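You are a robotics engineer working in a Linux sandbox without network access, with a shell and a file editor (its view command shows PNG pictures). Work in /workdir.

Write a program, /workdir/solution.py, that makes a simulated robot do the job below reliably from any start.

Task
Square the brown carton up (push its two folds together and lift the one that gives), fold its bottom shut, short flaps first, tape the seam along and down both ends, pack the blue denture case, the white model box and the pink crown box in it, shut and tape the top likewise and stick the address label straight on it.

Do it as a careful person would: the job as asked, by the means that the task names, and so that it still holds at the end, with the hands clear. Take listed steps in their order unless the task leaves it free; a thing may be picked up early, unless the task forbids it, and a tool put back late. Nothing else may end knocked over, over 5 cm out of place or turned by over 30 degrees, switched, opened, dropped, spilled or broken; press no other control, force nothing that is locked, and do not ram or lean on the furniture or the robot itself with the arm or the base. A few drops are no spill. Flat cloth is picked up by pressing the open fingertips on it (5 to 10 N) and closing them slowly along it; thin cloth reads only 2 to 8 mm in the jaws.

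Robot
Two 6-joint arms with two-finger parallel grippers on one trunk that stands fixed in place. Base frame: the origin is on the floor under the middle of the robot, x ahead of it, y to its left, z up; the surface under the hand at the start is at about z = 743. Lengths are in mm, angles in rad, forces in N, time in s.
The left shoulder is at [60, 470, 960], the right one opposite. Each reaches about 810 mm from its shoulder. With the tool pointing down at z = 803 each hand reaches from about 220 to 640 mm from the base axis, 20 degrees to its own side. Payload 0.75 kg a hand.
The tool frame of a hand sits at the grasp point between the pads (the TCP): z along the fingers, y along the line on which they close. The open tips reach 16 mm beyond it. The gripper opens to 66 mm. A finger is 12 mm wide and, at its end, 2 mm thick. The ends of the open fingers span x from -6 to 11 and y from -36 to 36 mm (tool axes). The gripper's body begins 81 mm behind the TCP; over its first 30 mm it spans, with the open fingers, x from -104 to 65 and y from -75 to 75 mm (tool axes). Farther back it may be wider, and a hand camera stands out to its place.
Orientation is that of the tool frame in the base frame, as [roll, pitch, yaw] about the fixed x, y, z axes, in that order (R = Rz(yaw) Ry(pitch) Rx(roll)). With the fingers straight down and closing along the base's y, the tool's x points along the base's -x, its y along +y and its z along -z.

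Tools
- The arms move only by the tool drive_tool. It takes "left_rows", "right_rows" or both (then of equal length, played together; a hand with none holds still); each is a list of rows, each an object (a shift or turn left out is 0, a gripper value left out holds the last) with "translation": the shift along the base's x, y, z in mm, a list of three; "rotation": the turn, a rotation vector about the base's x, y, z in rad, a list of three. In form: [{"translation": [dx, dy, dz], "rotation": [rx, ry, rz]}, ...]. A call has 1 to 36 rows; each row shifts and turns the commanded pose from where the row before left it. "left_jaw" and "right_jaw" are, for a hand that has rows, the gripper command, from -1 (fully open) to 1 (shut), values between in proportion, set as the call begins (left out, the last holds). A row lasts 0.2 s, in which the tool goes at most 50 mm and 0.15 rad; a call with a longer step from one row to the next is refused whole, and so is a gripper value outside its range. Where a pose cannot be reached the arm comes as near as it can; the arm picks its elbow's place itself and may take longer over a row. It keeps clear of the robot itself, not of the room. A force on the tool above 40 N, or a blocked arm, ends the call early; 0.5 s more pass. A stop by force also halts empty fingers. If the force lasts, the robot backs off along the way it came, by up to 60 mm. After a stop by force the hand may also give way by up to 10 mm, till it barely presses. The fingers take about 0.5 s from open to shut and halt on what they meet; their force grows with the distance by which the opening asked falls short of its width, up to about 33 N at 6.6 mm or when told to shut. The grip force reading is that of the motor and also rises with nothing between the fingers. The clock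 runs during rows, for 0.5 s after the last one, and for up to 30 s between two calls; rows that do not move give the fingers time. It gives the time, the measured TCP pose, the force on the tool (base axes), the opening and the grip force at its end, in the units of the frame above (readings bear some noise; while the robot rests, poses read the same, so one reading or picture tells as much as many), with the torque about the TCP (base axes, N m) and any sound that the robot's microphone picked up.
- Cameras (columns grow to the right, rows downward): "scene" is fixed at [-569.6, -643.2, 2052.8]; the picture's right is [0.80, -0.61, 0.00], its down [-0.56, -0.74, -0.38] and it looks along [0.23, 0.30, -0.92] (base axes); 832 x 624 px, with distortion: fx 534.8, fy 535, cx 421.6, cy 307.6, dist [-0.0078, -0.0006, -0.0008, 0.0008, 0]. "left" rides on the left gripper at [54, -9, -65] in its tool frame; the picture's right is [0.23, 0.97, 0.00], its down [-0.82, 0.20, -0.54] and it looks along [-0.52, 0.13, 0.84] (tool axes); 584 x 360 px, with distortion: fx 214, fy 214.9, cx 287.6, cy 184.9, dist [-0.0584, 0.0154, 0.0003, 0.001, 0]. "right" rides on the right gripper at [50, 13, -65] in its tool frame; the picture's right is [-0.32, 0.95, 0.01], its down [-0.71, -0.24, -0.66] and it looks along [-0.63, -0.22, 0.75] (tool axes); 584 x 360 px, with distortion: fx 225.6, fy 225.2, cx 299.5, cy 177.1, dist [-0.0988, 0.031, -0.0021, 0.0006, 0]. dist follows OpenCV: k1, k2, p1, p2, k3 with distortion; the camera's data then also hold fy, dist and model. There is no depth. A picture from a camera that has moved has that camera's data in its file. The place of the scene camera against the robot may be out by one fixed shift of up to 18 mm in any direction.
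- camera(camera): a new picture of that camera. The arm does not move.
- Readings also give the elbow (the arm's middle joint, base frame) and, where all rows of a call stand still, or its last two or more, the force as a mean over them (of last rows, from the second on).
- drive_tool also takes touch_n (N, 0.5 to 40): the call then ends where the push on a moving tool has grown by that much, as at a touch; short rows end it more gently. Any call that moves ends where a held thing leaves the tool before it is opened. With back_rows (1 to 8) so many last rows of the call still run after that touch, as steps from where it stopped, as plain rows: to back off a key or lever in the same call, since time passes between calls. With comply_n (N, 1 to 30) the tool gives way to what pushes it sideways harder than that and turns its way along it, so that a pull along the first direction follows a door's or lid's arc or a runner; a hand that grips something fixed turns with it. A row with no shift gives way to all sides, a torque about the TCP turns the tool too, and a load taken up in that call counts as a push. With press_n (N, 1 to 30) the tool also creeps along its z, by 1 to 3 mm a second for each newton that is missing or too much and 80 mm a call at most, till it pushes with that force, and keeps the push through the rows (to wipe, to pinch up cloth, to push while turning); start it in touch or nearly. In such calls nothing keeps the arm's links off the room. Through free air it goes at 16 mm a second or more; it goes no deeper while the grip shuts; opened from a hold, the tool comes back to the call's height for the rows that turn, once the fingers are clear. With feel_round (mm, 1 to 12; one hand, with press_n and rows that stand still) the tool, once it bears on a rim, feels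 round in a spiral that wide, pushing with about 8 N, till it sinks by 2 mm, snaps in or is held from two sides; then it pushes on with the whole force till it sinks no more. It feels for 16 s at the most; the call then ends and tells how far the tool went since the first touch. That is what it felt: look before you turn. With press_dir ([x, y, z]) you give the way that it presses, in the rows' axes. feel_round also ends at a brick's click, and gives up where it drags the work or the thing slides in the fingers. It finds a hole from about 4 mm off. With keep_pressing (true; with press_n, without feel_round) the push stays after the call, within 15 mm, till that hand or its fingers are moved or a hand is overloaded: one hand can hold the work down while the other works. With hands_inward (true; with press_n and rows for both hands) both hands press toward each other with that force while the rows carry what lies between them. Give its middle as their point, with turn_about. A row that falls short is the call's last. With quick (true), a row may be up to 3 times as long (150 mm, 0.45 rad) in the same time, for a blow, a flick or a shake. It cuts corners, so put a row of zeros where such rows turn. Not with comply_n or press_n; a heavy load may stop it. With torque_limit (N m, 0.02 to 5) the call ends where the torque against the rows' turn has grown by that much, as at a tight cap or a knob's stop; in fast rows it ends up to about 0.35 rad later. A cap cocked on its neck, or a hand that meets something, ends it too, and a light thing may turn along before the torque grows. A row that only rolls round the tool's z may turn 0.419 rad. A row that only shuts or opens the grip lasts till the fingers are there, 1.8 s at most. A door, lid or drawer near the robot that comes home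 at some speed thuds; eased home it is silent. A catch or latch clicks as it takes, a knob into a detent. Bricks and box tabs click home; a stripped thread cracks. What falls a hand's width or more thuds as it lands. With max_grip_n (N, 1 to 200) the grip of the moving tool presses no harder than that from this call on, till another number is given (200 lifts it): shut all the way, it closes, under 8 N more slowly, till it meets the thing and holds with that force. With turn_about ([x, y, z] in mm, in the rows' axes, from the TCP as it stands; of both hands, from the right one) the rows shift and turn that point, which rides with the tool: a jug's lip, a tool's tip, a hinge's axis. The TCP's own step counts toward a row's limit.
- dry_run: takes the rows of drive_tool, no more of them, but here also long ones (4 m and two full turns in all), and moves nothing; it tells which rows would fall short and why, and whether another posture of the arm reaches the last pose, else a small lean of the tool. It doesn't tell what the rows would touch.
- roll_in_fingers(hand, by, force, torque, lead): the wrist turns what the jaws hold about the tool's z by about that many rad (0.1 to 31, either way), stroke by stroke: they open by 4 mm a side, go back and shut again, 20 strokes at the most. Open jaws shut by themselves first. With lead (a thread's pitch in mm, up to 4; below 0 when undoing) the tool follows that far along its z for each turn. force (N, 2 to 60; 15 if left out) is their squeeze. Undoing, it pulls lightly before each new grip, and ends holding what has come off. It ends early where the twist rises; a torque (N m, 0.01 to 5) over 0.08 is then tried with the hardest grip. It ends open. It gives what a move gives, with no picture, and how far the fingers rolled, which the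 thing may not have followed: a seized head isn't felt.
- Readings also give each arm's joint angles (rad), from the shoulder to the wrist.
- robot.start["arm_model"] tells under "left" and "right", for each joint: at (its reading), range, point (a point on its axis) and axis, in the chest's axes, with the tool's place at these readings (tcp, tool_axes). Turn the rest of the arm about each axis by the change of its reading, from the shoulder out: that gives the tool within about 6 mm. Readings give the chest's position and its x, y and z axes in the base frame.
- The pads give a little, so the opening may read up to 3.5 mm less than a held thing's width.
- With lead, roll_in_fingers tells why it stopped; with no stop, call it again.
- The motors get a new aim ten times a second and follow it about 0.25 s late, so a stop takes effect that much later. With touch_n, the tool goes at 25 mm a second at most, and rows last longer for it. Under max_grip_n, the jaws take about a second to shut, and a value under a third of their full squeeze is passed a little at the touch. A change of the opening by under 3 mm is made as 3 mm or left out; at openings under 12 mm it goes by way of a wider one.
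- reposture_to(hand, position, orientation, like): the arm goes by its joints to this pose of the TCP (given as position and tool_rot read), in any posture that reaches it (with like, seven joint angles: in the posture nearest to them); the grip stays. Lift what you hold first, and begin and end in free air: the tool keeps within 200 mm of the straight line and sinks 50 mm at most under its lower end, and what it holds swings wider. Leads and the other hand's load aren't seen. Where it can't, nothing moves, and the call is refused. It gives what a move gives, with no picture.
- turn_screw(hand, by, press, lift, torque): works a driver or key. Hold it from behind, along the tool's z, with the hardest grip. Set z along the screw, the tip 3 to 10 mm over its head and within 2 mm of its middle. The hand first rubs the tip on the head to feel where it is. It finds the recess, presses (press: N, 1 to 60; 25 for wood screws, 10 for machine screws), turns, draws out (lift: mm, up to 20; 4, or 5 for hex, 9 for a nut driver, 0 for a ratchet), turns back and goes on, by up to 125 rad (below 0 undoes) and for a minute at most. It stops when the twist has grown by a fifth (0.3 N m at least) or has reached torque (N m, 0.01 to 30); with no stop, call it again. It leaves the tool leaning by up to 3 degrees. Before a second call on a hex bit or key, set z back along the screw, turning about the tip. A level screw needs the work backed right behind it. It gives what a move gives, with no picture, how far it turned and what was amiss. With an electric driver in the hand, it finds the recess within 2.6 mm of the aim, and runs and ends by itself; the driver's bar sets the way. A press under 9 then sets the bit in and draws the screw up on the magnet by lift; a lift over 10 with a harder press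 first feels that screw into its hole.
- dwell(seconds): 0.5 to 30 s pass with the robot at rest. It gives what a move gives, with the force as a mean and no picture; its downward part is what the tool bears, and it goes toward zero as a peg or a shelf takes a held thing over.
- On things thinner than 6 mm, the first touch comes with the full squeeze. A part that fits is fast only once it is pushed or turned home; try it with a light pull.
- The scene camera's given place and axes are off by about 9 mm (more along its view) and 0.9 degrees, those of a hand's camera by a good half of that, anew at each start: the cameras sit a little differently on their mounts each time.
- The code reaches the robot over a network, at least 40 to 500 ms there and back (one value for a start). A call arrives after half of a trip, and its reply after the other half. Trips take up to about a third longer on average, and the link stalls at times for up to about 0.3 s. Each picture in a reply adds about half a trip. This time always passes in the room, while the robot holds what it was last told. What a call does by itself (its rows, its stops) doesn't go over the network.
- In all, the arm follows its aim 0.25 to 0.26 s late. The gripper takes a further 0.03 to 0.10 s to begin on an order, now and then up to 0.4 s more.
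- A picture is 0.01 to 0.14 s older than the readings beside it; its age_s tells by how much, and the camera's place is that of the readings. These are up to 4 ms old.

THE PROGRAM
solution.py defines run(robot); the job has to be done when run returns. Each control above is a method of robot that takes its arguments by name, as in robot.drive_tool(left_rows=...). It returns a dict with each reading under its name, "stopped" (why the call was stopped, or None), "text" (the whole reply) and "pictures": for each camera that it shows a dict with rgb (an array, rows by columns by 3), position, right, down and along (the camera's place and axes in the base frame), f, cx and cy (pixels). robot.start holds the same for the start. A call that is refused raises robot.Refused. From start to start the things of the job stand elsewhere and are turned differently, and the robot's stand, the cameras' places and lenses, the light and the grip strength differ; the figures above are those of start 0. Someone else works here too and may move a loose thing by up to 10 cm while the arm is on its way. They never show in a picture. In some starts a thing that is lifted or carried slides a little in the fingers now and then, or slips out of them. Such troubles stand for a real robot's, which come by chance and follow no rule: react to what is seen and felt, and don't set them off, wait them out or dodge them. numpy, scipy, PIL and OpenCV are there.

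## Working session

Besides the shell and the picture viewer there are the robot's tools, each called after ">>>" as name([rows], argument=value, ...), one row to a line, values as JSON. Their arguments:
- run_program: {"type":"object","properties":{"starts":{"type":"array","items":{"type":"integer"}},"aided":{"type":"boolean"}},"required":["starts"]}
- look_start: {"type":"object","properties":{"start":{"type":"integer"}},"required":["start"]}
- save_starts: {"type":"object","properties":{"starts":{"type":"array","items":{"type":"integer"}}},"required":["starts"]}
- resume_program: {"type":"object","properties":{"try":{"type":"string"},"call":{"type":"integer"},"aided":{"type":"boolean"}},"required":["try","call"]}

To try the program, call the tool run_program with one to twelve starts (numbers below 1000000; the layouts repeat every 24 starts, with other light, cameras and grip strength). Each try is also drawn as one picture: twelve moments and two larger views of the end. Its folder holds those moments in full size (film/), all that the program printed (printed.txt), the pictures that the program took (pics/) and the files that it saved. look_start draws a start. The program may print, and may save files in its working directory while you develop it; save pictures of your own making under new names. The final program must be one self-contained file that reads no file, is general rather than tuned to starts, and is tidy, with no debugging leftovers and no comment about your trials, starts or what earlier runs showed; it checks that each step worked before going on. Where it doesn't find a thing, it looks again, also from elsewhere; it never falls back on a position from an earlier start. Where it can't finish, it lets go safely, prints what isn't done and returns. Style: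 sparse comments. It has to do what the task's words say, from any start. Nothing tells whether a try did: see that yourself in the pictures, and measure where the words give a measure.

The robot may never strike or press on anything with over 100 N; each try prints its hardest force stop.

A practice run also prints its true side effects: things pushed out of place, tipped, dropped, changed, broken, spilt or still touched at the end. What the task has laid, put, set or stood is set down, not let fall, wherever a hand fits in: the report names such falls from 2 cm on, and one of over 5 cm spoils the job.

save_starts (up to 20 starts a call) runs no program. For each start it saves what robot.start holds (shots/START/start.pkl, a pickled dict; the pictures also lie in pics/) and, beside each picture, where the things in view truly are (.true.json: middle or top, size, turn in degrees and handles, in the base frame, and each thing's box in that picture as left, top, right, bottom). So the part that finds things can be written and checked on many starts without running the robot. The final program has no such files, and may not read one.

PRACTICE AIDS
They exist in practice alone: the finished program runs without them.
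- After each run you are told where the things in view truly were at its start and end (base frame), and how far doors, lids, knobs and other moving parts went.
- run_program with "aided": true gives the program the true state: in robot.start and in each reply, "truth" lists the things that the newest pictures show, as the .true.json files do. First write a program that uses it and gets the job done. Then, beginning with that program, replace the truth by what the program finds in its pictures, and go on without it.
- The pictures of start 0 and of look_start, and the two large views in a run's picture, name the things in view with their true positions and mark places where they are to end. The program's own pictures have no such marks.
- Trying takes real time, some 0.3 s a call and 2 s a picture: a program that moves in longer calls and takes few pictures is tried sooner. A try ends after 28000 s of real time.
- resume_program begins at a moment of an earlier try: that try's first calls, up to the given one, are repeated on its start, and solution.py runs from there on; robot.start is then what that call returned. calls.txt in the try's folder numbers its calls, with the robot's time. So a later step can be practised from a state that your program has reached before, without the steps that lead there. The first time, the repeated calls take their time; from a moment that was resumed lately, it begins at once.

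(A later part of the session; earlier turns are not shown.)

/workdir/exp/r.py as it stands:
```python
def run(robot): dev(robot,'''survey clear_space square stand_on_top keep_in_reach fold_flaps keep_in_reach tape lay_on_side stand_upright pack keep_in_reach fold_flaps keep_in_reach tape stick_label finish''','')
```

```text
truly, at the start (base frame, mm): brown carton middle [423.0, -114.0, 745.0], turned -76.0 degrees; blue denture case middle [400.0, 194.0, 763.0], turned -76.0 degrees; brown carton inside top [385.0, -123.0, 817.0], turned -76.0 degrees; white model box middle [302.0, 18.0, 768.0], turned -11.0 degrees; pink crown box middle [417.0, 38.0, 757.0], turned 2.0 degrees; address label middle [548.0, 149.0, 818.0], turned -76.0 degrees; brown carton left bottom flap middle [341.0, -103.0, 751.0], turned to 0.0 degrees (shut 90.0, open 0.0); brown carton front bottom flap middle [344.0, -133.0, 745.0], turned to 0.0 degrees (shut 90.0, open 0.0); brown carton left wall middle [416.0, -84.0, 751.0], turned to 2.0 degrees (shut 90.0, open 0.0); brown carton back bottom flap middle [378.0, -269.0, 754.0], turned to 0.0 degrees (shut 90.0, open 0.0); brown carton back wall middle [457.0, -249.0, 754.0], turned to 178.0 degrees (shut 90.0, open 0.0); brown carton left top flap middle [491.0, -66.0, 751.0], turned to 0.0 degrees (shut 90.0, open 0.0); brown carton right bottom flap middle [389.0, -297.0, 747.0], turned to -0.0 degrees (shut 90.0, open 0.0); brown carton front top flap middle [502.0, -94.0, 745.0], turned to 0.0 degrees (shut 90.0, open 0.0); new pink lower denture middle [356.0, 308.0, 753.0], turned -86.0 degrees; brown carton right wall middle [464.0, -279.0, 747.0], turned to 2.0 degrees (shut 90.0, open 0.0)
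truly, at the end (base frame, mm): brown carton middle [454.0, -131.0, 791.0], turned -88.0 degrees; address label middle [403.0, -135.0, 838.0], turned -178.0 degrees; articulator top plate middle [370.0, 459.0, 852.0], turned -67.0 degrees; blue upper cast middle [350.0, 452.0, 834.0], turned -67.0 degrees; pink upper denture middle [345.0, 449.0, 809.0], turned -67.0 degrees; cracked brown lower denture middle [345.0, 449.0, 791.0], turned -67.0 degrees; articulator frame middle [361.0, 456.0, 802.0], turned -67.0 degrees; blue felt cone middle [423.0, -538.0, 759.0], turned 50.0 degrees; white felt cone middle [421.0, -617.0, 767.0], turned 92.0 degrees; new pink lower denture middle [356.0, 308.0, 753.0], turned -86.0 degrees; brown carton right top flap middle [383.0, -200.0, 832.0], turned to 90.0 degrees (shut 90.0, open 0.0); brown carton right wall middle [385.0, -236.0, 791.0], turned to 89.2 degrees (shut 90.0, open 0.0); black brush wheel middle [500.0, -553.0, 749.0], turned 95.0 degrees; grey felt cone middle [421.0, -681.0, 763.0], turned 71.0 degrees; red tape gun middle [536.0, -437.0, 772.0], turned 17.0 degrees; articulator leaflet middle [621.0, 555.0, 876.0], turned -76.0 degrees
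truly, parts that move: brown carton left bottom flap turns from 90 (shut) to 0 (open) degrees: 0 at the start, -0.1 to 104.2 on the way, 89.7 at the end; brown carton front bottom flap turns from 90 (shut) to 0 (open) degrees: 0 at the start, 0 to 90.3 on the way, 90 at the end; brown carton left wall turns from 90 (shut) to 0 (open) degrees: 2 at the start, 2 to 135 on the way, 89.2 at the end; brown carton back bottom flap turns from 90 (shut) to 0 (open) degrees: 0 at the start, 0 to 90.3 on the way, 90 at the end; brown carton back wall turns from 90 (shut) to 0 (open) degrees: 178 at the start, 45 to 178 on the way, 90.8 at the end; brown carton left top flap turns from 90 (shut) to 0 (open) degrees: 0 at the start, 0 to 102.5 on the way, 90 at the end; brown carton right bottom flap turns from 90 (shut) to 0 (open) degrees: -0 at the start, -0.1 to 104.9 on the way, 89.7 at the end; brown carton front top flap turns from 90 (shut) to 0 (open) degrees: 0 at the start, -0.9 to 90.3 on the way, 90.3 at the end

start 21: the program ran to its end; ended at 1640 s after 883 calls; force stops 0; side effects: none; picture: runs/080_start21/film.png
truly, at the start (base frame, mm): brown carton middle [381.0, 22.0, 742.0], turned -83.0 degrees; blue denture case middle [352.0, 198.0, 758.0], turned -76.0 degrees; brown carton inside top [341.0, 17.0, 813.0], turned -83.0 degrees; white model box middle [481.0, 266.0, 762.0], turned -61.0 degrees; pink crown box middle [438.0, 197.0, 752.0], turned -176.0 degrees; address label middle [633.0, 148.0, 815.0], turned -113.0 degrees; brown carton back wall middle [397.0, -117.0, 751.0], turned to 178.0 degrees (shut 90.0, open 0.0); brown carton back bottom flap middle [317.0, -127.0, 751.0], turned to 0.0 degrees (shut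 90.0, open 0.0); brown carton front bottom flap middle [300.0, 12.0, 742.0], turned to 0.0 degrees (shut 90.0, open 0.0); brown carton left bottom flap middle [300.0, 43.0, 748.0], turned to 0.0 degrees (shut 90.0, open 0.0); brown carton left wall middle [377.0, 52.0, 748.0], turned to 2.0 degrees (shut 90.0, open 0.0); brown carton back top flap middle [478.0, -107.0, 751.0], turned to 0.0 degrees (shut 90.0, open 0.0); brown carton front top flap middle [461.0, 32.0, 742.0], turned to 0.0 degrees (shut 90.0, open 0.0); brown carton left top flap middle [454.0, 61.0, 748.0], turned to 0.0 degrees (shut 90.0, open 0.0); brass thumb nut middle [533.0, 488.0, 854.0], turned -147.0 degrees; red tape gun middle [467.0, -302.0, 769.0], turned -2.0 degrees
truly, at the end (base frame, mm): brown carton middle [468.0, -66.0, 787.0], turned -80.0 degrees; address label middle [421.0, -76.0, 835.0], turned -169.0 degrees; white felt cone middle [350.0, -504.0, 765.0], turned 89.0 degrees; brass thumb nut middle [533.0, 488.0, 854.0], turned -147.0 degrees; blue felt cone middle [368.0, -422.0, 757.0], turned 116.0 degrees; grey felt cone middle [319.0, -582.0, 761.0], turned 103.0 degrees; yellow mop wheel middle [425.0, -552.0, 746.0], turned 101.0 degrees; black brush wheel middle [444.0, -461.0, 746.0], turned 136.0 degrees; articulator top plate middle [556.0, 542.0, 850.0], turned -147.0 degrees; blue upper cast middle [545.0, 559.0, 832.0], turned -147.0 degrees; pink upper denture middle [541.0, 564.0, 807.0], turned -147.0 degrees; cracked brown lower denture middle [541.0, 564.0, 788.0], turned -147.0 degrees; brass thumb nut middle [615.0, 541.0, 854.0], turned -147.0 degrees; new pink lower denture middle [523.0, 413.0, 750.0], turned -145.0 degrees; red tape gun middle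 [469.0, -298.0, 769.0], turned -2.0 degrees; orange towel middle [470.0, -684.0, 761.0], its own corners [[427.0, -629.0, 790.0], [378.0, -707.0, 759.0], [579.0, -788.0, 772.0], [621.0, -634.0, 788.0]], 38% lying open
truly, parts that move: brown carton back wall turns from 90 (shut) to 0 (open) degrees: 178 at the start, 45 to 178 on the way, 90.6 at the end; brown carton back bottom flap turns from 90 (shut) to 0 (open) degrees: 0 at the start, 0 to 90.4 on the way, 90 at the end; brown carton front bottom flap turns from 90 (shut) to 0 (open) degrees: 0 at the start, -0.4 to 90.3 on the way, 90 at the end; brown carton left bottom flap turns from 90 (shut) to 0 (open) degrees: 0 at the start, 0 to 114.4 on the way, 89.7 at the end; brown carton left wall turns from 90 (shut) to 0 (open) degrees: 2 at the start, 2 to 135 on the way, 89.4 at the end; brown carton back top flap turns from 90 (shut) to 0 (open) degrees: 0 at the start, -2 to 90.3 on the way, 90.3 at the end; brown carton front top flap turns from 90 (shut) to 0 (open) degrees: 0 at the start, -0.1 to 90.4 on the way, 90.3 at the end; brown carton left top flap turns from 90 (shut) to 0 (open) degrees: 0 at the start, 0 to 106.1 on the way, 90 at the end

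start 23: the program ran to its end; ended at 1078 s after 545 calls; force stops 0; side effects: wj cone small tipped; wj cone small was pushed out of place; picture: runs/080_start23/film.png
truly, at the start (base frame, mm): brown carton middle [443.0, -69.0, 736.0], turned -93.0 degrees; blue denture case middle [424.0, 166.0, 755.0], turned 91.0 degrees; brown carton inside top [403.0, -67.0, 808.0], turned -93.0 degrees; white model box middle [335.0, 161.0, 757.0], turned -89.0 degrees; pink crown box middle [551.0, 151.0, 747.0], turned -74.0 degrees; address label middle [633.0, 153.0, 810.0], turned -87.0 degrees; brown carton left bottom flap middle [367.0, -35.0, 743.0], turned to 0.0 degrees (shut 90.0, open 0.0); brown carton front bottom flap middle [362.0, -64.0, 736.0], turned to 0.0 degrees (shut 90.0, open 0.0); new pink lower denture middle [464.0, 367.0, 744.0], turned -130.0 degrees; brown carton back bottom flap middle [353.0, -204.0, 745.0], turned to 0.0 degrees (shut 90.0, open 0.0); brown carton left wall middle [445.0, -39.0, 743.0], turned to 2.0 degrees (shut 90.0, open 0.0); brass thumb nut middle [536.0, 462.0, 849.0], turned -86.0 degrees; brown carton back wall middle [435.0, -209.0, 745.0], turned to 178.0 degrees (shut 90.0, open 0.0); label feeder middle [659.0, 155.0, 772.0], turned -87.0 degrees; brown carton left top flap middle [522.0, -44.0, 743.0], turned to 0.0 degrees (shut 90.0, open 0.0); blue upper cast middle [479.0, 507.0, 827.0], turned -86.0 degrees
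truly, at the end (base frame, mm): brown carton middle [320.0, -129.0, 851.0], turned -89.0 degrees; blue denture case middle [423.0, 180.0, 755.0], turned 96.0 degrees; brown carton inside top [391.0, -128.0, 891.0], turned -89.0 degrees; white model box middle [333.0, 165.0, 757.0], turned -86.0 degrees; pink crown box middle [551.0, 151.0, 747.0], turned -74.0 degrees; address label middle [633.0, 153.0, 810.0], turned -87.0 degrees; white felt cone middle [434.0, -534.0, 758.0], turned 151.0 degrees; red tape gun middle [485.0, -413.0, 762.0], turned 35.0 degrees; blue felt cone middle [367.0, -442.0, 742.0], turned 33.0 degrees; black brush wheel middle [494.0, -514.0, 740.0], turned 110.0 degrees; brown carton right wall middle [394.0, -230.0, 851.0], turned to 89.9 degrees (shut 90.0, open 0.0); grey felt cone middle [481.0, -614.0, 754.0], turned 77.0 degrees; brown carton right bottom flap middle [393.0, -194.0, 893.0], turned to 90.0 degrees (shut 90.0, open 0.0); yellow mop wheel middle [527.0, -592.0, 740.0], turned 101.0 degrees; brown carton right top flap middle [393.0, -230.0, 774.0], turned to -0.0 degrees (shut 90.0, open 0.0); brass thumb nut middle [536.0, 462.0, 849.0], turned -86.0 degrees
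truly, parts that move: brown carton left bottom flap turns from 90 (shut) to 0 (open) degrees: 0 at the start, 0 to 109 on the way, 90 at the end; brown carton front bottom flap turns from 90 (shut) to 0 (open) degrees: 0 at the start, 0 to 90.3 on the way, 90.3 at the end; brown carton back bottom flap turns from 90 (shut) to 0 (open) degrees: 0 at the start, 0 to 90.4 on the way, 90.3 at the end; brown carton left wall turns from 90 (shut) to 0 (open) degrees: 2 at the start, 2 to 135 on the way, 89.9 at the end; brown carton back wall turns from 90 (shut) to 0 (open) degrees: 178 at the start, 45 to 178 on the way, 90.1 at the end; brown carton left top flap turns from 90 (shut) to 0 (open) degrees: 0 at the start, 0 to 0 on the way, 0 at the end; brown carton front top flap turns from 90 (shut) to 0 (open) degrees: 0 at the start, -1.4 to 2.1 on the way, 0.4 at the end; brown carton back top flap turns from 90 (shut) to 0 (open) degrees: 0 at the start, -1.4 to 1.9 on the way, 1.1 at the end
545 FAILED tape the tape gun is not to be seen ['tape:1875', 'search:1244', 'locate:1235']
```

```bash
cd /workdir && ls && wc -l src/*.py && cat tr.sh lg.sh go.sh mk.sh && ./tr.sh 080 5,6,10,16,23 | cut -c1-220 | tail -150
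```

```text
ALL
__pycache__
an1.py
an2.py
an3.py
data
dry.py
dry2.sh
dry_more.py
ed.py
env.py
exp
fixj.py
go.sh
join.py
last.sh
lay.py
lg.sh
map1.py
mk.sh
mont.py
old
ortho.py
pics
plot.py
prep.py
prep2.py
rb.py
reach1.py
reg.py
runs
sat.py
shots
solution.py
src
start0
sv.py
t1.py
t2.py
t5.py
t6.py
t7.py
t8.py
tr.sh
upg.py
v
walls.py
   203 src/a_geom.py
   373 src/b_arm.py
    99 src/base0.py
   178 src/c_view.py
   130 src/d_fit.py
   207 src/e_things.py
   175 src/f_bench.py
   116 src/g_turn.py
   124 src/h_square.py
   117 src/i_fold.py
   259 src/j_tape.py
   227 src/k_pack.py
   103 src/l_label.py
    91 src/y_job.py
    90 src/z_dev.py
  2492 total
#!/bin/bash
# tr.sh run starts(comma list or *) [pattern]: trace lines of the runs
cd /workdir; for s in ${2//,/ }; do [ "$2" = all ] && s='*'; for d in runs/$1_start$s; do echo "## ${d#runs/}"; grep -E '^#[0-9]+ (>|REFUSED|   stopped)' $d/log.txt | grep -E "${3:-.}" | sed 's/^#//; s/ > / /; s/; the commanded.*//; s/(the readings.*//; s/see carton/c/' | cut -c1-150; done; done
#!/bin/bash
# lg.sh run start from to : log lines of these calls
awk -v a=$3 -v b=$4 '{n=substr($1,2)+0; if(n>=a&&n<=b) print substr($0,2,170)}' /workdir/runs/$1_start$2/log.txt
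#!/bin/sh
# go.sh 'steps' [state] : builds a dev solution
cd /workdir; ( [ -f exp/more.py ] && cat exp/more.py; echo "def run(robot): dev(robot,'''$1''','$2')" ) > exp/r.py; ./mk.sh r
#!/bin/sh
# mk.sh [exp]: builds solution.py from src/[a-y]_*.py (+ dev harness and an experiment)
cd /workdir; cat src/[a-y]_*.py > solution.py
[ -n "$1" ] && cat src/z_dev.py exp/$1.py >> solution.py
python3 -m py_compile solution.py
354 trouble the tape gun is not where it was ['<lambda>', 'tape_ends', 'take_gun', 'confirm']
362 see tape 632 -259 761 28 0.71 [([598.0, -277.0, 759.0], 28.0)]
367 c 393 -125 732 -83 0 90 90 90 90 0.55 C=[316, -131, 847] y-83 t90 fb=45 kb=42 lb=86 lw=90 rb=86
373 bare -144..-112 -96..96 112..144
377 see tape 634 -257 761 28 0.74 [([598.0, -277.0, 759.0], 28.0)]
380 see tape 637 -256 761 28 0.76 [([598.0, -277.0, 759.0], 28.0)]
398 held [ -3.   3.   0. 114.  -0.   0.] 0.6 true swing 116 pry 0 h [ 3.  1. 17.]
407 held [ -2.   1.   3. 136.  -0.   1.] 0.62 true swing 137 pry -0 h [ 3.  1. 18.]
414 c 393 -125 731 -83 1 85 88 44 43 0.68 C=[316, -131, 847] y-83 t90 fb=45 kb=42 lb=86 lw=90 rb=86
424 stick (22, 12, -30) 1 0
429 wall -24 -4 heard: rip
438 c 393 -125 731 -84 1 90 90 90 90 0.63 C=[315, -130, 847] y-83 t90 fb=90 kb=90 lb=90 lw=89
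441 bare -144..-112 -96..-4 112..144
448 held [ -2.   3.   0. 135.  -2.  -0.] 0.59 true swing 137 pry -3 h [ 4.  1. 17.]
455 c 393 -126 730 -84 1 90 90 90 90 0.69 C=[315, -130, 847] y-83 t90 fb=90 kb=90 lb=90 lw=89
463 stick (-114, -43, -4) 1 0
464 up heard: rip, rip
478 held [ -7.   2.   0. 135.   0.   1.] 0.62 true swing 136 pry 0 h [ 7.  2. 20.]
479 lay 21 [65, 40]
481 REFUSED reposture_to it found no way there; nothing moved
497 see tape 626 -251 761 30 0.69 [([594.0, -270.0, 759.0], 31.0)]
502 c 392 -125 731 -84 -0 90 90 90 90 0.58 C=[315, -130, 847] y-83 t90 fb=90 kb=90 lb=90 lw=89 rb=90
508 bare
508 == tape cpu 77
508 turn to [ 380. -120.] -82 12
538 c 380 -120 732 -81 -0 0 0 0 0 0.67 C=[376, -116, 876] y-79 t180 fb=90 kb=90 lb=89 lw=89
538 == lay_on_side cpu 78
538 turn to [400.   0.] -82 10
569 c 401 -0 732 -82 1 2 0 -0 1 0.71 C=[464, 15, 778] y-81 t90 kb=90 lb=89 lw=89 rb=89
569 == stand_upright cpu 83
569 pack blue  left 22 -1 1 18
574 c 401 -0 732 -82 0 1 1 -0 1 0.72 C=[464, 15, 778] y-81 t90 kb=90 lb=89 lw=89 rb=89
580 see blue 482 312 733 81 89 60 35 0.65 [([470.0, 315.0, 748.0], 81.0)]
585 see blue 482 312 733 81 89 60 35 0.73 [([470.0, 315.0, 748.0], 81.0)]
592 picked blue denture case left [89. 60. 35.] 61.9 5
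609 inside blue denture case [-41.  11.   7.] 0.65
610 pack white left 22 1 1 24
615 c 401 -0 732 -82 1 1 1 -0 1 0.71 C=[464, 15, 778] y-81 t90 kb=90 lb=89 lw=89 rb=89
621 see white 354 182 732 145 78 50 42 0.65 [([346.0, 183.0, 752.0], 146.0)]
626 see white 355 182 732 145 78 50 42 0.67 [([346.0, 183.0, 752.0], 146.0)]
628 picked white model box left [78. 50. 42.] 49.0 1
647 inside white model box [43. 26.  7.] 0.77
648 pack pink  left 22 -1.0 1 16
653 c 401 -0 732 -82 1 1 1 -0 1 0.68 C=[464, 15, 778] y-81 t90 kb=90 lb=89 lw=89 rb=89
658 see pink 494 216 732 79 42 34 24 0.98 [([483.0, 221.0, 742.0], 80.0)]
662 see pink 494 217 732 79 42 34 24 0.98 [([483.0, 221.0, 742.0], 80.0)]
665 picked pink crown box left [42. 34. 24.] 41.1 1
682 inside pink crown box [-39.  52.   7.] 0.68
683 == pack cpu 91
683 turn to slide [ 420. -100.] -75 -339 6
704 c 419 -100 732 -75 1 1 1 -1 2 0.76 C=[481, -76, 778] y-74 t90 kb=90 lb=89 lw=89 rb=89
704 == keep_in_reach cpu 95
728 c 422 -103 732 -75 1 56 61 -2 2 0.75 C=[485, -80, 778] y-74 t90 kb=90 lb=89 lt=55 lw=89 rb=89 rt=59
765 c 419 -110 732 -79 0 84 88 41 20 0.78 C=[483, -91, 778] y-78 t90 fb=90 ft=19 kb=90 kt=41 lb=89 lt=85 lw=89 rb=89 rt=86
782 c 417 -110 732 -80 0 85 87 44 42 0.83 C=[482, -92, 778] y-79 t90 fb=90 ft=40 kb=90 kt=44 lb=89 lt=86 lw=89 rt=86
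782 == fold_flaps cpu 101
782 turn to slide [ 420. -100.] -75 -8 6
804 c 420 -100 732 -75 0 85 89 44 41 0.82 C=[483, -76, 778] y-74 t90 fb=90 ft=40 kb=90 kt=44 lb=89 lt=86 lw=89 rt=86
804 == keep_in_reach cpu 104
808 see tape 629 -249 761 30 0.75 [([594.0, -270.0, 759.0], 31.0)]
811 see tape 631 -248 761 30 0.72 [([594.0, -270.0, 759.0], 31.0)]
818    stopped in row 5 (right hand): the held thing left the tool
818 trouble a thing has slipped out of the right hand ['<lambda>', 'tape_ends', 'take_gun', 'move', 'play', 'note', 'note']
826 see tape 614 -257 761 31 0.64 [([582.0, -277.0, 759.0], 31.0)]
831 c 420 -100 732 -75 0 90 90 90 90 0.57 C=[483, -76, 778] y-74 t90 fb=90 ft=40 kb=90 kt=44 lb=89 lt=86 lw=89 rt=86
837 bare -132..-112 -96..96 112..132
841 see tape 616 -255 761 31 0.74 [([582.0, -277.0, 759.0], 31.0)]
844 see tape 618 -253 761 31 0.75 [([582.0, -277.0, 759.0], 31.0)]
860 held [-10.  -0.  11. 119.  -2.  -1.] 0.38 true swing 115 pry 0 h [25.  1. 14.]
865 held [-10.   0.   8. 120.  -1.   0.] 0.38 true swing 115 pry 0 h [25.  1. 14.]
865 trouble the tape gun is not to be seen in the hand ['<lambda>', 'tape_ends', 'swing_gun', 'measure_gun']
876 held [-13.   1.   9. 118.  -2.   1.] 0.38 true swing 115 pry 1 h [25.  1. 13.]
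881 held [-13.   3.   7. 123.   1.  -0.] 0.33 true swing 115 pry 0 h [25.  1. 13.]
881 trouble the tape gun is not to be seen in the hand ['<lambda>', 'tape_ends', 'swing_gun', 'measure_gun']
892 held [-10.  -1.   9. 121.  -2.  -0.] 0.39 true swing 116 pry 0 h [25.  2. 13.]
897 held [-13.   1.   7. 123.  -1.  -1.] 0.32 true swing 116 pry 0 h [25.  2. 13.]
897 trouble the tape gun is not to be seen in the hand ['<lambda>', 'tape_ends', 'swing_gun', 'measure_gun']
908 held [-10.  -2.  10. 120.  -4.  -0.] 0.35 true swing 116 pry -0 h [26.  2. 12.]
913 held [-10.  -0.   6. 121.  -3.   0.] 0.33 true swing 116 pry -0 h [26.  2. 12.]
913 trouble the tape gun is not to be seen in the hand ['<lambda>', 'tape_ends', 'swing_gun', 'measure_gun']
924 held [-11.   0.   7. 120.  -5.   1.] 0.38 true swing 116 pry 0 h [26.  2. 12.]
929 held [-14.   1.   5. 123.  -1.   0.] 0.32 true swing 117 pry -0 h [26.  2. 12.]
929 trouble the tape gun is not to be seen in the hand ['<lambda>', 'tape_ends', 'swing_gun', 'measure_gun']
940 held [-10.  -1.   6. 122.  -3.   1.] 0.33 true swing 117 pry -0 h [26.  2. 11.]
945 held [-14.   2.   4. 125.  -1.   1.] 0.31 true swing 117 pry -0 h [27.  2. 11.]
945 trouble the tape gun is not to be seen in the hand ['<lambda>', 'tape_ends', 'swing_gun', 'measure_gun']
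947 FAILED tape the tape does not cover the seam ['tape:1881']
## 080_start16
120 == survey cpu 43
120 == clear_space cpu 44
125 c 396 -216 744 -85 88 0 0 0 0 0.62 C=[393, -145, 749] y-85 t0 lw=2
137 c 348 -228 744 -77 88 0 0 0 0 0.58 C=[335, -159, 749] y-77 t0 lw=2
152    stopped in row 4 (left hand): the force on the tool passed its limit at 40 N 
152 trouble stopped in row 4 (left hand): the force on the tool passed its limit at 40 N 
159 c 443 -368 744 -83 29 0 0 0 0 0.16 C=[186, -166, 818] y-88 t56 lw=28
165 c 393 -404 744 -2 88 0 0 0 0 0.26 C=[186, -166, 818] y-88 t56 lw=28
170 c 393 -401 744 -4 88 0 0 0 0 0.18 C=[186, -166, 818] y-88 t56 lw=28
170 FAILED square the carton is not to be seen ['square:1502', 'locate_carton:1264', 'locate:1235']
## 080_start23
120 == survey cpu 41
120 == clear_space cpu 41
125 c 442 -137 736 -93 88 0 0 0 0 0.69 C=[443, -69, 736] y-93 t0 lw=2
137 c 404 -109 736 -87 88 0 0 0 0 0.68 C=[398, -42, 736] y-87 t0 lw=2
152 unfold failed 24 -64.7
160 c 422 -32 736 -84 88 0 0 0 0 0.80 C=[412, 35, 736] y-84 t0 lw=2
172 c 406 -113 736 -85 88 0 0 0 0 0.75 C=[398, -45, 736] y-85 t0 lw=2
204 c 414 -161 736 -85 9 0 0 0 0 0.59 C=[410, -151, 736] y-85 t0 lw=80
204 == square cpu 48
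204 turn to [ 400. -120.] -83 8
234 c 400 -120 737 -82 3 0 0 -1 2 0.67 C=[325, -128, 851] y-83 t90 lw=87
234 == stand_on_top cpu 52
234 == keep_in_reach cpu 52
252 c 402 -128 737 -82 1 58 59 -2 1 0.71 C=[326, -138, 851] y-83 t90 lb=57 lw=89 rb=56
288 c 401 -126 737 -87 -1 85 87 40 24 0.63 C=[326, -134, 851] y-86 t90 fb=40 kb=22 lb=84 lw=90 rb=86
305 c 393 -126 736 -89 -0 86 86 46 43 0.64 C=[319, -129, 851] y-89 t90 fb=45 kb=42 lb=86 lw=90 rb=86
305 == fold_flaps cpu 59
305 == keep_in_reach cpu 59
309 see tape 608 -288 766 51 0.59 [([586.0, -326.0, 764.0], 49.0)]
312 see tape 608 -288 766 50 0.65 [([586.0, -326.0, 764.0], 49.0)]
330 held [ -6.   3.   5. 130.   0.  -0.] 0.67 true swing 130 pry -0 h [10. -3. 14.]
339 held [ -5.   2.   7. 141.  -0.   1.] 0.56 true swing 141 pry 0 h [11. -3. 13.]
346 c 395 -126 737 -88 1 83 87 44 45 0.67 C=[319, -129, 851] y-89 t90 fb=45 kb=42 lb=86 lw=90 rb=86
357 stick (22, 12, -30) 1 0
363 wall -24 0 heard: rip
372 c 396 -125 736 -88 1 90 90 90 90 0.72 C=[320, -128, 851] y-89 t90 fb=90 kb=90 lb=90 lw=89
375 bare -144..-112 -96..-4 112..144
382 held [ -6.   4.   6. 142.  -8.   3.] 0.53 true swing 142 pry -9 h [11. -4. 12.]
389 c 396 -125 736 -88 1 90 90 90 90 0.67 C=[320, -128, 851] y-89 t90 fb=90 kb=90 lb=90 lw=89
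397 stick (-114, -43, -4) 1 0
398 up 
411 held [-11.   3.   9. 141.  -0.   2.] 0.54 true swing 142 pry -0 h [16. -3. 15.]
412 lay 20 [71, 40]
427 see tape 609 -299 764 51 0.64 [([586.0, -336.0, 764.0], 50.0)]
432 c 395 -125 736 -88 0 90 90 90 90 0.52 C=[320, -128, 851] y-89 t90 fb=90 kb=90 lb=90 lw=89 rb=90
438 bare -136..-112
442 see tape 609 -296 764 51 0.72 [([586.0, -336.0, 764.0], 50.0)]
445 see tape 610 -295 764 51 0.74 [([586.0, -336.0, 764.0], 50.0)]
463 held [ -4.   2.   3. 135.  -0.   0.] 0.55 true swing 136 pry 0 h [ 6. -3. 16.]
470 c 396 -125 736 -88 1 90 90 90 90 0.71 C=[320, -128, 851] y-89 t90 fb=90 kb=90 lb=90 lw=89
478 stick (-114, -43, -4) 1 0
479 up heard: rip
493 held [-12.   2.   4. 133.  -1.   1.] 0.56 true swing 134 pry -2 h [13. -3. 21.]
494 lay 20 [63, 40]
499    stopped in row 14 (right hand): the held thing left the tool
499 trouble a thing has slipped out of the right hand ['lay_gun', 'move', 'play', 'note', 'note']
509 see tape 540 -404 762 -9 0.23 [([497.0, -420.0, 762.0], 38.0)]
512 see tape 539 -402 765 -19 0.21 [([495.0, -419.0, 762.0], 37.0)]
542 see tape 527 -396 763 20 0.22 [([485.0, -413.0, 762.0], 35.0)]
545 see tape 526 -396 765 24 0.21 [([485.0, -413.0, 762.0], 35.0)]
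545 FAILED tape the tape gun is not to be seen ['tape:1875', 'search:1244', 'locate:1235']
```

```bash
cd /workdir && ./tr.sh 080 5 | tail -22 | cut -c1-200; ./tr.sh 080 6 | cut -c1-200 | (head -30; echo ...; tail -28)
```

```text
430 c 421 -140 748 -82 1 90 90 90 90 0.53 C=[349, -148, 862] y-82 t90 fb=90 kb=90 lb=90 lw=89 rb=90
436 bare
436 == tape cpu 68
436 turn to [ 420. -120.] -88 14
467 c 421 -121 748 -88 -0 0 0 0 0 0.58 C=[421, -119, 891] y-88 t180 fb=90 kb=90 lb=89 lw=89 rb=89
467 == lay_on_side cpu 69
467 turn to [ 420. -240.] -82 10
498 c 421 -239 748 -82 0 1 0 0 1 0.67 C=[491, -227, 793] y-82 t90 fb=90 kb=90 lb=89 lw=89
498 == stand_upright cpu 74
498 pack relay blue  left 10 [340.   5.] 28
504 see blue 517 134 750 73 81 55 40 0.88 [([515.0, 136.0, 766.0], -106.0)]
510 see blue 517 134 750 74 81 55 40 0.87 [([515.0, 136.0, 766.0], -106.0)]
518 picked blue denture case left [81. 55. 40.] 57.4 5
534 see blue 186 -149 749 -12 83 57 38 0.00 [([924.0, -449.0, 26.0], -35.0)]
537 see blue 186 -149 749 -12 83 57 38 0.00 [([924.0, -449.0, 26.0], -35.0)]
537 trouble the blue denture case is not to be seen ['<lambda>', 'bring_near', 'move_box', 'locate']
544 c 422 -239 748 -82 0 1 0 -0 1 0.68 C=[491, -227, 793] y-82 t90 kb=90 lb=89 lw=89 rb=89
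550 see blue 186 -149 749 -12 83 57 38 0.00 [([924.0, -449.0, 26.0], -35.0)]
553 see blue 186 -149 749 -12 83 57 38 0.00 [([924.0, -449.0, 26.0], -35.0)]
583 see blue 477 -429 749 19 82 60 41 0.14 [([924.0, -449.0, 26.0], -35.0)]
586 see blue 461 -427 749 89 84 57 38 0.15 [([924.0, -449.0, 26.0], -35.0)]
586 FAILED pack the blue denture case is not to be seen ['pack:2107', 'recover:2082', 'search:1244', 'locate:1235']
## 080_start6
120 == survey cpu 35
120 pack relay blue  left 33 [515.  30.] 7
126 see blue 321 -47 739 133 78 54 43 0.11 [([368.0, -68.0, 761.0], 134.0)]
126 trouble the blue denture case is not where it was ['<lambda>', 'move_box', 'pick_up', 'confirm']
133 c 301 -310 737 -106 88 0 0 0 0 0.69 C=[317, -238, 742] y-106 t0 lw=2
141 see blue 373 -70 739 133 78 54 41 0.87 [([368.0, -68.0, 761.0], 134.0)]
141 pack relay blue  left 22 [515.  30.] 6
149 see blue 373 -72 739 133 78 54 41 0.90 [([368.0, -68.0, 761.0], 134.0)]
152 see blue 373 -72 739 132 78 54 41 0.96 [([368.0, -68.0, 761.0], 134.0)]
161 picked blue denture case left [78. 54. 41.] 55.9 5
162    stopped in row 5 (left hand): the held thing left the tool
163 trouble a thing has slipped out of the left hand ['<lambda>', 'move_box', 'pick_up', 'move', 'move', 'play', 'note', 'note']
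171 c 301 -310 737 -106 88 0 0 0 0 0.73 C=[317, -238, 742] y-106 t0 lw=2
177 see blue 363 -68 739 133 79 54 41 0.90 [([359.0, -65.0, 761.0], 132.0)]
177 pack relay blue  left 33 [515.  30.] 9
183 see blue 364 -70 739 131 79 54 41 0.72 [([359.0, -65.0, 761.0], 132.0)]
189 see blue 364 -70 739 131 79 54 41 0.66 [([359.0, -65.0, 761.0], 132.0)]
192 picked blue denture case left [79. 54. 41.] 55.4 1
211 see blue 519 30 738 102 80 53 42 0.85 [([511.0, 35.0, 761.0], 102.0)]
211 == clear_space cpu 47
216 c 301 -310 737 -106 88 0 0 0 0 0.65 C=[317, -238, 742] y-106 t0 lw=2
220    stopped in row 4 (right hand): the force on the tool passed its limit at 50 N 
220 trouble stopped in row 4 (right hand): the force on the tool passed its limit at 50 N 
228 c 302 -309 737 -106 88 0 0 0 0 0.69 C=[317, -237, 742] y-106 t0 lw=2
240 c 327 -244 737 -90 88 0 0 0 0 0.70 C=[322, -170, 742] y-90 t0 lw=2
273 c 326 -251 738 -90 9 0 0 0 0 0.60 C=[323, -233, 742] y-90 t0 lw=79
273 == square cpu 51
273 turn to [ 340. -140.] -83 12
303 c 341 -139 738 -83 1 1 1 -1 1 0.71 C=[264, -140, 857] y-83 t90 lw=88
...
13
586 trouble out of reach ['<lambda>', 'clamp', 'move']
602 c 341 -152 739 -87 -1 90 90 90 90 0.55 C=[266, -151, 857] y-87 t90 fb=90 kb=90 lb=90 lw=89 rb=90
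602 FAILED lay_on_side the carton does not turn over ['lay_on_side:2254', 'turn:2248']
```

```bash
cd /workdir && cat src/j_tape.py
```

```text
# ---------------------------------------------------------------- taping

def gun_arc(gun, angle, tilt, slip):
    """The hand that holds the lying gun up by its handle while its nose stays on the table."""
    drawn = np.clip(norm((gun.p - SHOULDER * (1, -1, 1))[:2]) - 560, 0, 140) * min(angle / 36, 1)
    return gun @ Pose(vec(10 - drawn, 36, -28) + ry(angle) @ vec(slip - 246, 0, 24), pointing(tilt)).ahead(-13)


def gun_pose(rim, x, z, nose):
    """The gun with its roller at x and z in the plane of the seam, its nose swung from down toward the right end."""
    return rim @ Pose((x, 0, z), ry(90 - nose) @ rx(-90))


def tent_pose(rim, z):
    tilt = np.interp(norm((rim @ (-72, 0, 0) - SHOULDER)[:2]), (630, 720), (36, 54))
    return rim @ tip_at((-72, 0, z + 2), inward(-1, tilt), 8)


def rest_pose(rim, z=0):
    return rim @ tip_at((-15, -57, z + 2), inward(-1, 55, 55), 8)


SHOWN = 60, 85, -20


class Taping(Bench):
    def taping_ways(self, rim, x=HeldGun.x):
        stroke = ((-132, -43, -2), (-138, 20, -25), (30, 10, -30), SHOWN, (128, 10, -86), (114, -26, -88), (225, -20, -74))
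        grip = HeldGun.grip(x)
        return [{self.left: [tent_pose(rim, 60), tent_pose(rim, 0)], self.right: [gun_pose(rim, *s) @ grip for s in stroke]},
                {self.left: [rest_pose(rim, 60), rest_pose(rim)]}]

    def carry_gun(self, play=0):
        grips = [self.held.grip(changed(self.held.x, 3, self.held.x[3] + d)) for d in {-play, 0, play}]
        self.right.load = np.vstack([carried(grip.inv(), self.held.bulk) for grip in grips])

    def take_gun(self):
        """Stands the gun on its nose and lifts it by the end of its handle."""
        right, gun = self.right, self.gun
        self.held = HeldGun(right)

        def plan():
            arc = [gun_arc(gun.pose(gun.x), a, np.interp(a, (0, 40, 90), (5, 15, 49)), self.held.x[0]) for a in range(0, 91, 10)]
            return [arc[0].raised(110), arc[0].raised(45)] + arc + [arc[-1].raised(60)]

        self.reach({right: plan()}, 46)
        for above in (45, 26):
            self.move({right: plan()[2].raised(above)})
            self.confirm(gun, right)
        way = plan()
        for pose in (way[2].raised(26), way[2]):
            self.move({right: pose}, 10)
            self.settle(right)
        self.jaws({right: 0}, 4, max_grip_n=200)
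        if not 15 < right.width < 30:
            self.jaws({right: 50})
            raise Failed('the fingers have missed the tape gun')
        del self.things[gun.name]
        right.least_width = 15
        for right.weight, part in ((3, way[3:7]), (0, way[7:-1]), (4.5, way[-1:])):
            self.move({right: part}, 18, hold=1)
        self.carry_gun(12)
        self.station(self.left, y=350)

    def present_gun(self):
        """Holds the gun upright over the carton, or as near to it as the arm reaches. Returns the rim moved under it."""
        right, rim, grip = self.right, self.carton.rim, self.held.grip(self.held.x)
        shown = lambda place: gun_pose(place, *SHOWN) @ grip
        place, _ = choose((rim @ Pose((d, -d, 0)) for d in range(0, 121, 15)), lambda place: right.plan([shown(place)])[0])
        if norm(shown(place).p - right.goal.p) < 260 and shown(place).angle_to(right.goal) < 0.9:
            self.guide(place, [SHOWN], step=25)
        else:
            self.go(right, right.plan([shown(place)] + self.taping_ways(rim)[0][right])[1][0])
        return place

    def swing_gun(self):
        """Tilts the hand until the gun's weight has swung it to an angle that suits the arm."""
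        right, rim = self.right, self.carton.rim
        self.measure_gun()
        for more in range(27, 55, 5):
            short = HeldGun.x[3] - self.held.x[3]
            if abs(short) < 5 or abs(short) < 13 and right.plan(self.taping_ways(rim, self.held.x)[0][right])[0] > 8:
                break
            pivot = Pose(right.goal.ahead(-120).p, rim.R)
            tilted = pivot @ Pose(R=rx(short + more * np.sign(short))) @ pivot.inv() @ right.goal
            self.move({right: tilted.raised(30 * (short < 0))}, spin=0.06, hold=3)
            self.measure_gun()

    def lay_gun(self):
        """Sets the gun down on its nose at a slant and lowers its handle."""
        right, place, (slip, _, _, swing) = self.right, self.gun.pose(self.gun_home), self.held.x[:4]
        arcs = ([gun_arc(place, a, np.interp(a, (0, top), (last, swing - top)), slip) for a in np.linspace(top, 0, 15)]
                for top in (70, 62, 54) for last in (40, 50, 30, 58, 20, 10, 0))
        right.load = NO_LOAD
        arc, margin = choose(arcs, lambda poses: self.margin({right: [poses[0].raised(55)] + poses}, gap=46), 15)
        trace('lay', round(margin), [round(deg(np.arccos(-p.R[2, 2]))) for p in (arc[0], arc[-1])])
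        self.carry_gun(20)
        self.reach({right: [arc[0].raised(55)] + arc})
        self.settle(right, within=3)
        right.load = NO_LOAD
        for right.weight, part, step in ((3, arc[:1], 8), (1, arc[1:], 18)):
            self.move({right: part}, step, hold=1)
        right.unload()
        self.jaws({right: 46})
        self.lift(50, right)
        self.put(self.gun, self.gun_home)

    def measure_gun(self):
        """Shows the gun to the left hand's camera."""
        place, views = self.present_gun(), []
        for attempt in range(3):
            views += self.look(place @ (40, 0, 135), [self.left], 370, attempt, (24, 16, 34))
            if attempt:
                x, share = self.held.find(views)
                trace('held', x.round(), round(share, 2), true_grip(self))
                if share > SURE:
                    self.held.x = x
                    self.carry_gun(x[3])
                    self.present_gun()
                    return
        raise Failed('the tape gun is not to be seen in the hand')

    def guide(self, rim, stops, push=(0, 0), step=8, pry=None, hold=0):
        """Takes the roller through the stops. Returns what was heard."""
        if pry is not None:
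            self.held.x[4] = pry
        grip, self.heard = self.held.grip(self.held.x), ''
        way = filled([self.right.goal @ grip.inv()] + [gun_pose(rim, *stop) for stop in stops], 500, 0.08)
        self.move({self.right: [gun @ grip for gun in way[1:]]}, step, hold=hold,
                  pushes={self.right: rim.R @ vec(push[0], 0, push[1])})
        return self.heard

    def stick(self, rim, clear, touching, push, pry):
        """Presses the roller on, a little to either side if need be, until the tape takes. Returns that line."""
        loose = self.held.x[4]
        for harder, y in ((1, 0), (1.2, 0), (1.15, 9), (1.15, -9)):
            line = rim @ Pose(EY * y)
            taken = 'rip' in self.guide(line, [clear], pry=loose) and harder > 1
            self.settle(self.right, within=2)
            if 'rip' in self.guide(line, [touching], vec(*push) * harder, 6, pry * harder, 4) or taken:
                trace('stick', touching, harder, y)
                return line
        self.guide(rim, [clear], pry=loose)

    def stroke(self, line, *stops):
        """Rolls along the top, and again with more force if no tape is heard to come off."""
        for force in (9, 12):
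            self.guide(line, stops[:1], (0, -force), 6, hold=2)
            if 'rip' in self.guide(line, stops[1:], (1, -force), 6) or force == 12:
                return
            trace('stroke again')
            self.guide(line, [changed(stop, 1, 45) for stop in stops[::-1]], step=14)

    def hold_flaps(self):
        left, rim = self.left, self.carton.rim
        self.reach({left: [tent_pose(rim, 75).ahead(-30), tent_pose(rim, 0)]}, OPEN)
        self.move({left: tent_pose(rim, 55)})
        self.settle(left)
        self.move({left: tent_pose(rim, 18)}, 6, pushes={left: -8 * UP})
        self.move({left: tent_pose(rim, 0)}, 6, pushes={left: -14 * UP}, gaps={left: 36}, hold=2)

    def hold_edge(self):
        left, rim = self.left, self.carton.rim
        self.reach({left: [rest_pose(rim, 30).ahead(-40), rest_pose(rim)]}, 14)
        self.move({left: rest_pose(rim, 16)})
        self.settle(left, within=2)
        self.move({left: rest_pose(rim)}, 5, pushes={left: -14 * UP}, hold=1)

    def let_go(self):
        self.move({self.left: [self.left.goal.raised(25), self.left.goal.raised(50).ahead(-50)]}, 12, pushes={self.left: NONE})

    def tape_right(self):
        """Tapes from the middle of the seam over the right end and down."""
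        rim = self.carton.rim
        self.hold_flaps()
        if line := self.stick(rim, (22, 35, -30), (22, 12, -30), (0, -7), -1):
            self.stroke(line, (22, 12, -30), (50, 12, -18), (96, 12, -18))
            self.guide(line, [(128, 16, -35), (132, 6, -82)], step=14, pry=-3)
            line = line @ Pose(-5 * EY)
            for z in (-24, -42, -60):
                self.guide(line, [(128, z, -82)])
                self.settle(self.right, within=2)
                self.guide(line, [(114, z, -82)], (-5, 0), 6, -6, 3)
                trace('wall', z, round(self.right.lag @ rim.R[:, 0]), self.heard)
                if self.right.lag @ rim.R[:, 0] < 3 or z == -60:
                    break
                self.guide(line, [(128, z, -82)], pry=-3)
            self.guide(line, [(114, max(z - 36, -76), -82)], (-6, 0), 4, hold=1)
            self.guide(rim, [(150, -45, -76), (225, -35, -68), (215, 70, -30)], step=14)
        self.let_go()

    def tape_left(self):
        """Tapes up the left end and along the seam."""
        rim = self.carton.rim
        self.hold_edge()
        over = [(-100, 50, -28), (-138, 20, -25), (-138, -10, -15)]
        self.guide(rim, over, step=25)
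        if line := self.stick(rim, (-132, -43, -6), (-114, -43, -4), (5, 0), 10):
            self.guide(line, [(-114, -10, -6)], (5, 0), 4, hold=1)
            trace('up', self.heard)
            self.guide(line, [(-124, -2, -12), (-114, 22, -16), (-92, 24, -16)], step=12, pry=1)
            self.settle(self.right, within=2)
            self.stroke(rim, (-90, 12, -16), (56, 12, -16))
            self.guide(rim, [(60, 60, -30), (180, 70, -30)], step=20)
        else:
            self.guide(rim, over[::-1], step=25)
        self.let_go()

    def bare_spots(self):
        """The places along the seam and down the ends, from the middle, that show no tape."""
        self.carton.taped = True
        self.put(self.carton, changed(self.carton.x, range(5, 9), 90))
        views, rim = self.locate_carton(), self.carton.rim
        for arm in self.free_arms():
            views += self.look(rim @ (-104 * arm.side, 0, -10), [arm], 290, 2, (40, 48, 32))
        along = np.array([s for s in range(-144, 145, 4) if not 96 < abs(s) < 112])
        down = np.maximum(abs(along) - 104, 0)
        path = np.column_stack([np.clip(along, -104, 104), 0 * along, -down])
        normals = np.where(down[:, None] > 0, np.sign(along)[:, None] * EX, UP) @ rim.R.T
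        votes = 0
        for view in views:
            tone, seen = view.pick(view.tone, rim @ (path + vec(-12, -6, 6, 12, -44, -36, 36, 44)[:, None, None] * EY))
            warmth, facing = tone[..., 1:].sum(-1), (unit(view.pose.p - rim @ path) * normals).sum(1)
            votes += seen.all(0) * np.maximum(facing, 0) ** 2 * (warmth[:4].mean(0) - warmth[4:].mean(0) - 0.2)
        self.carton.taped = (votes[abs(along) < 100] > 0).mean() > 0.28
        return along[votes <= 0]

    def tape_ends(self, ends):
        if not len(self.right.load):
            self.take_gun()
        for end in ends:
            self.swing_gun()
            self.locate_carton()
            (self.tape_right if end > 0 else self.tape_left)()
            if not self.carton.taped:
                trace('bare', self.bare_spots())
            if not self.carton.taped:
                raise Failed('the tape does not take')

    def put_gun_away(self):
        self.attempt(self.measure_gun)
        if len(self.right.load):
            self.attempt(self.lay_gun)

    def tape(self):
        ends = [1, -1]
        for _ in range(7):
            if self.attempt(lambda: self.tape_ends(ends)):
                self.put_gun_away()
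            if not len(self.right.load):
                self.search(self.gun)
                bare = self.bare_spots()
                trace('bare', bare)
                ends = [end for end in (1, -1) if (end * (bare - 30) > 0).any()]
                if not ends:
                    return
        raise Failed('the tape does not cover the seam')
```

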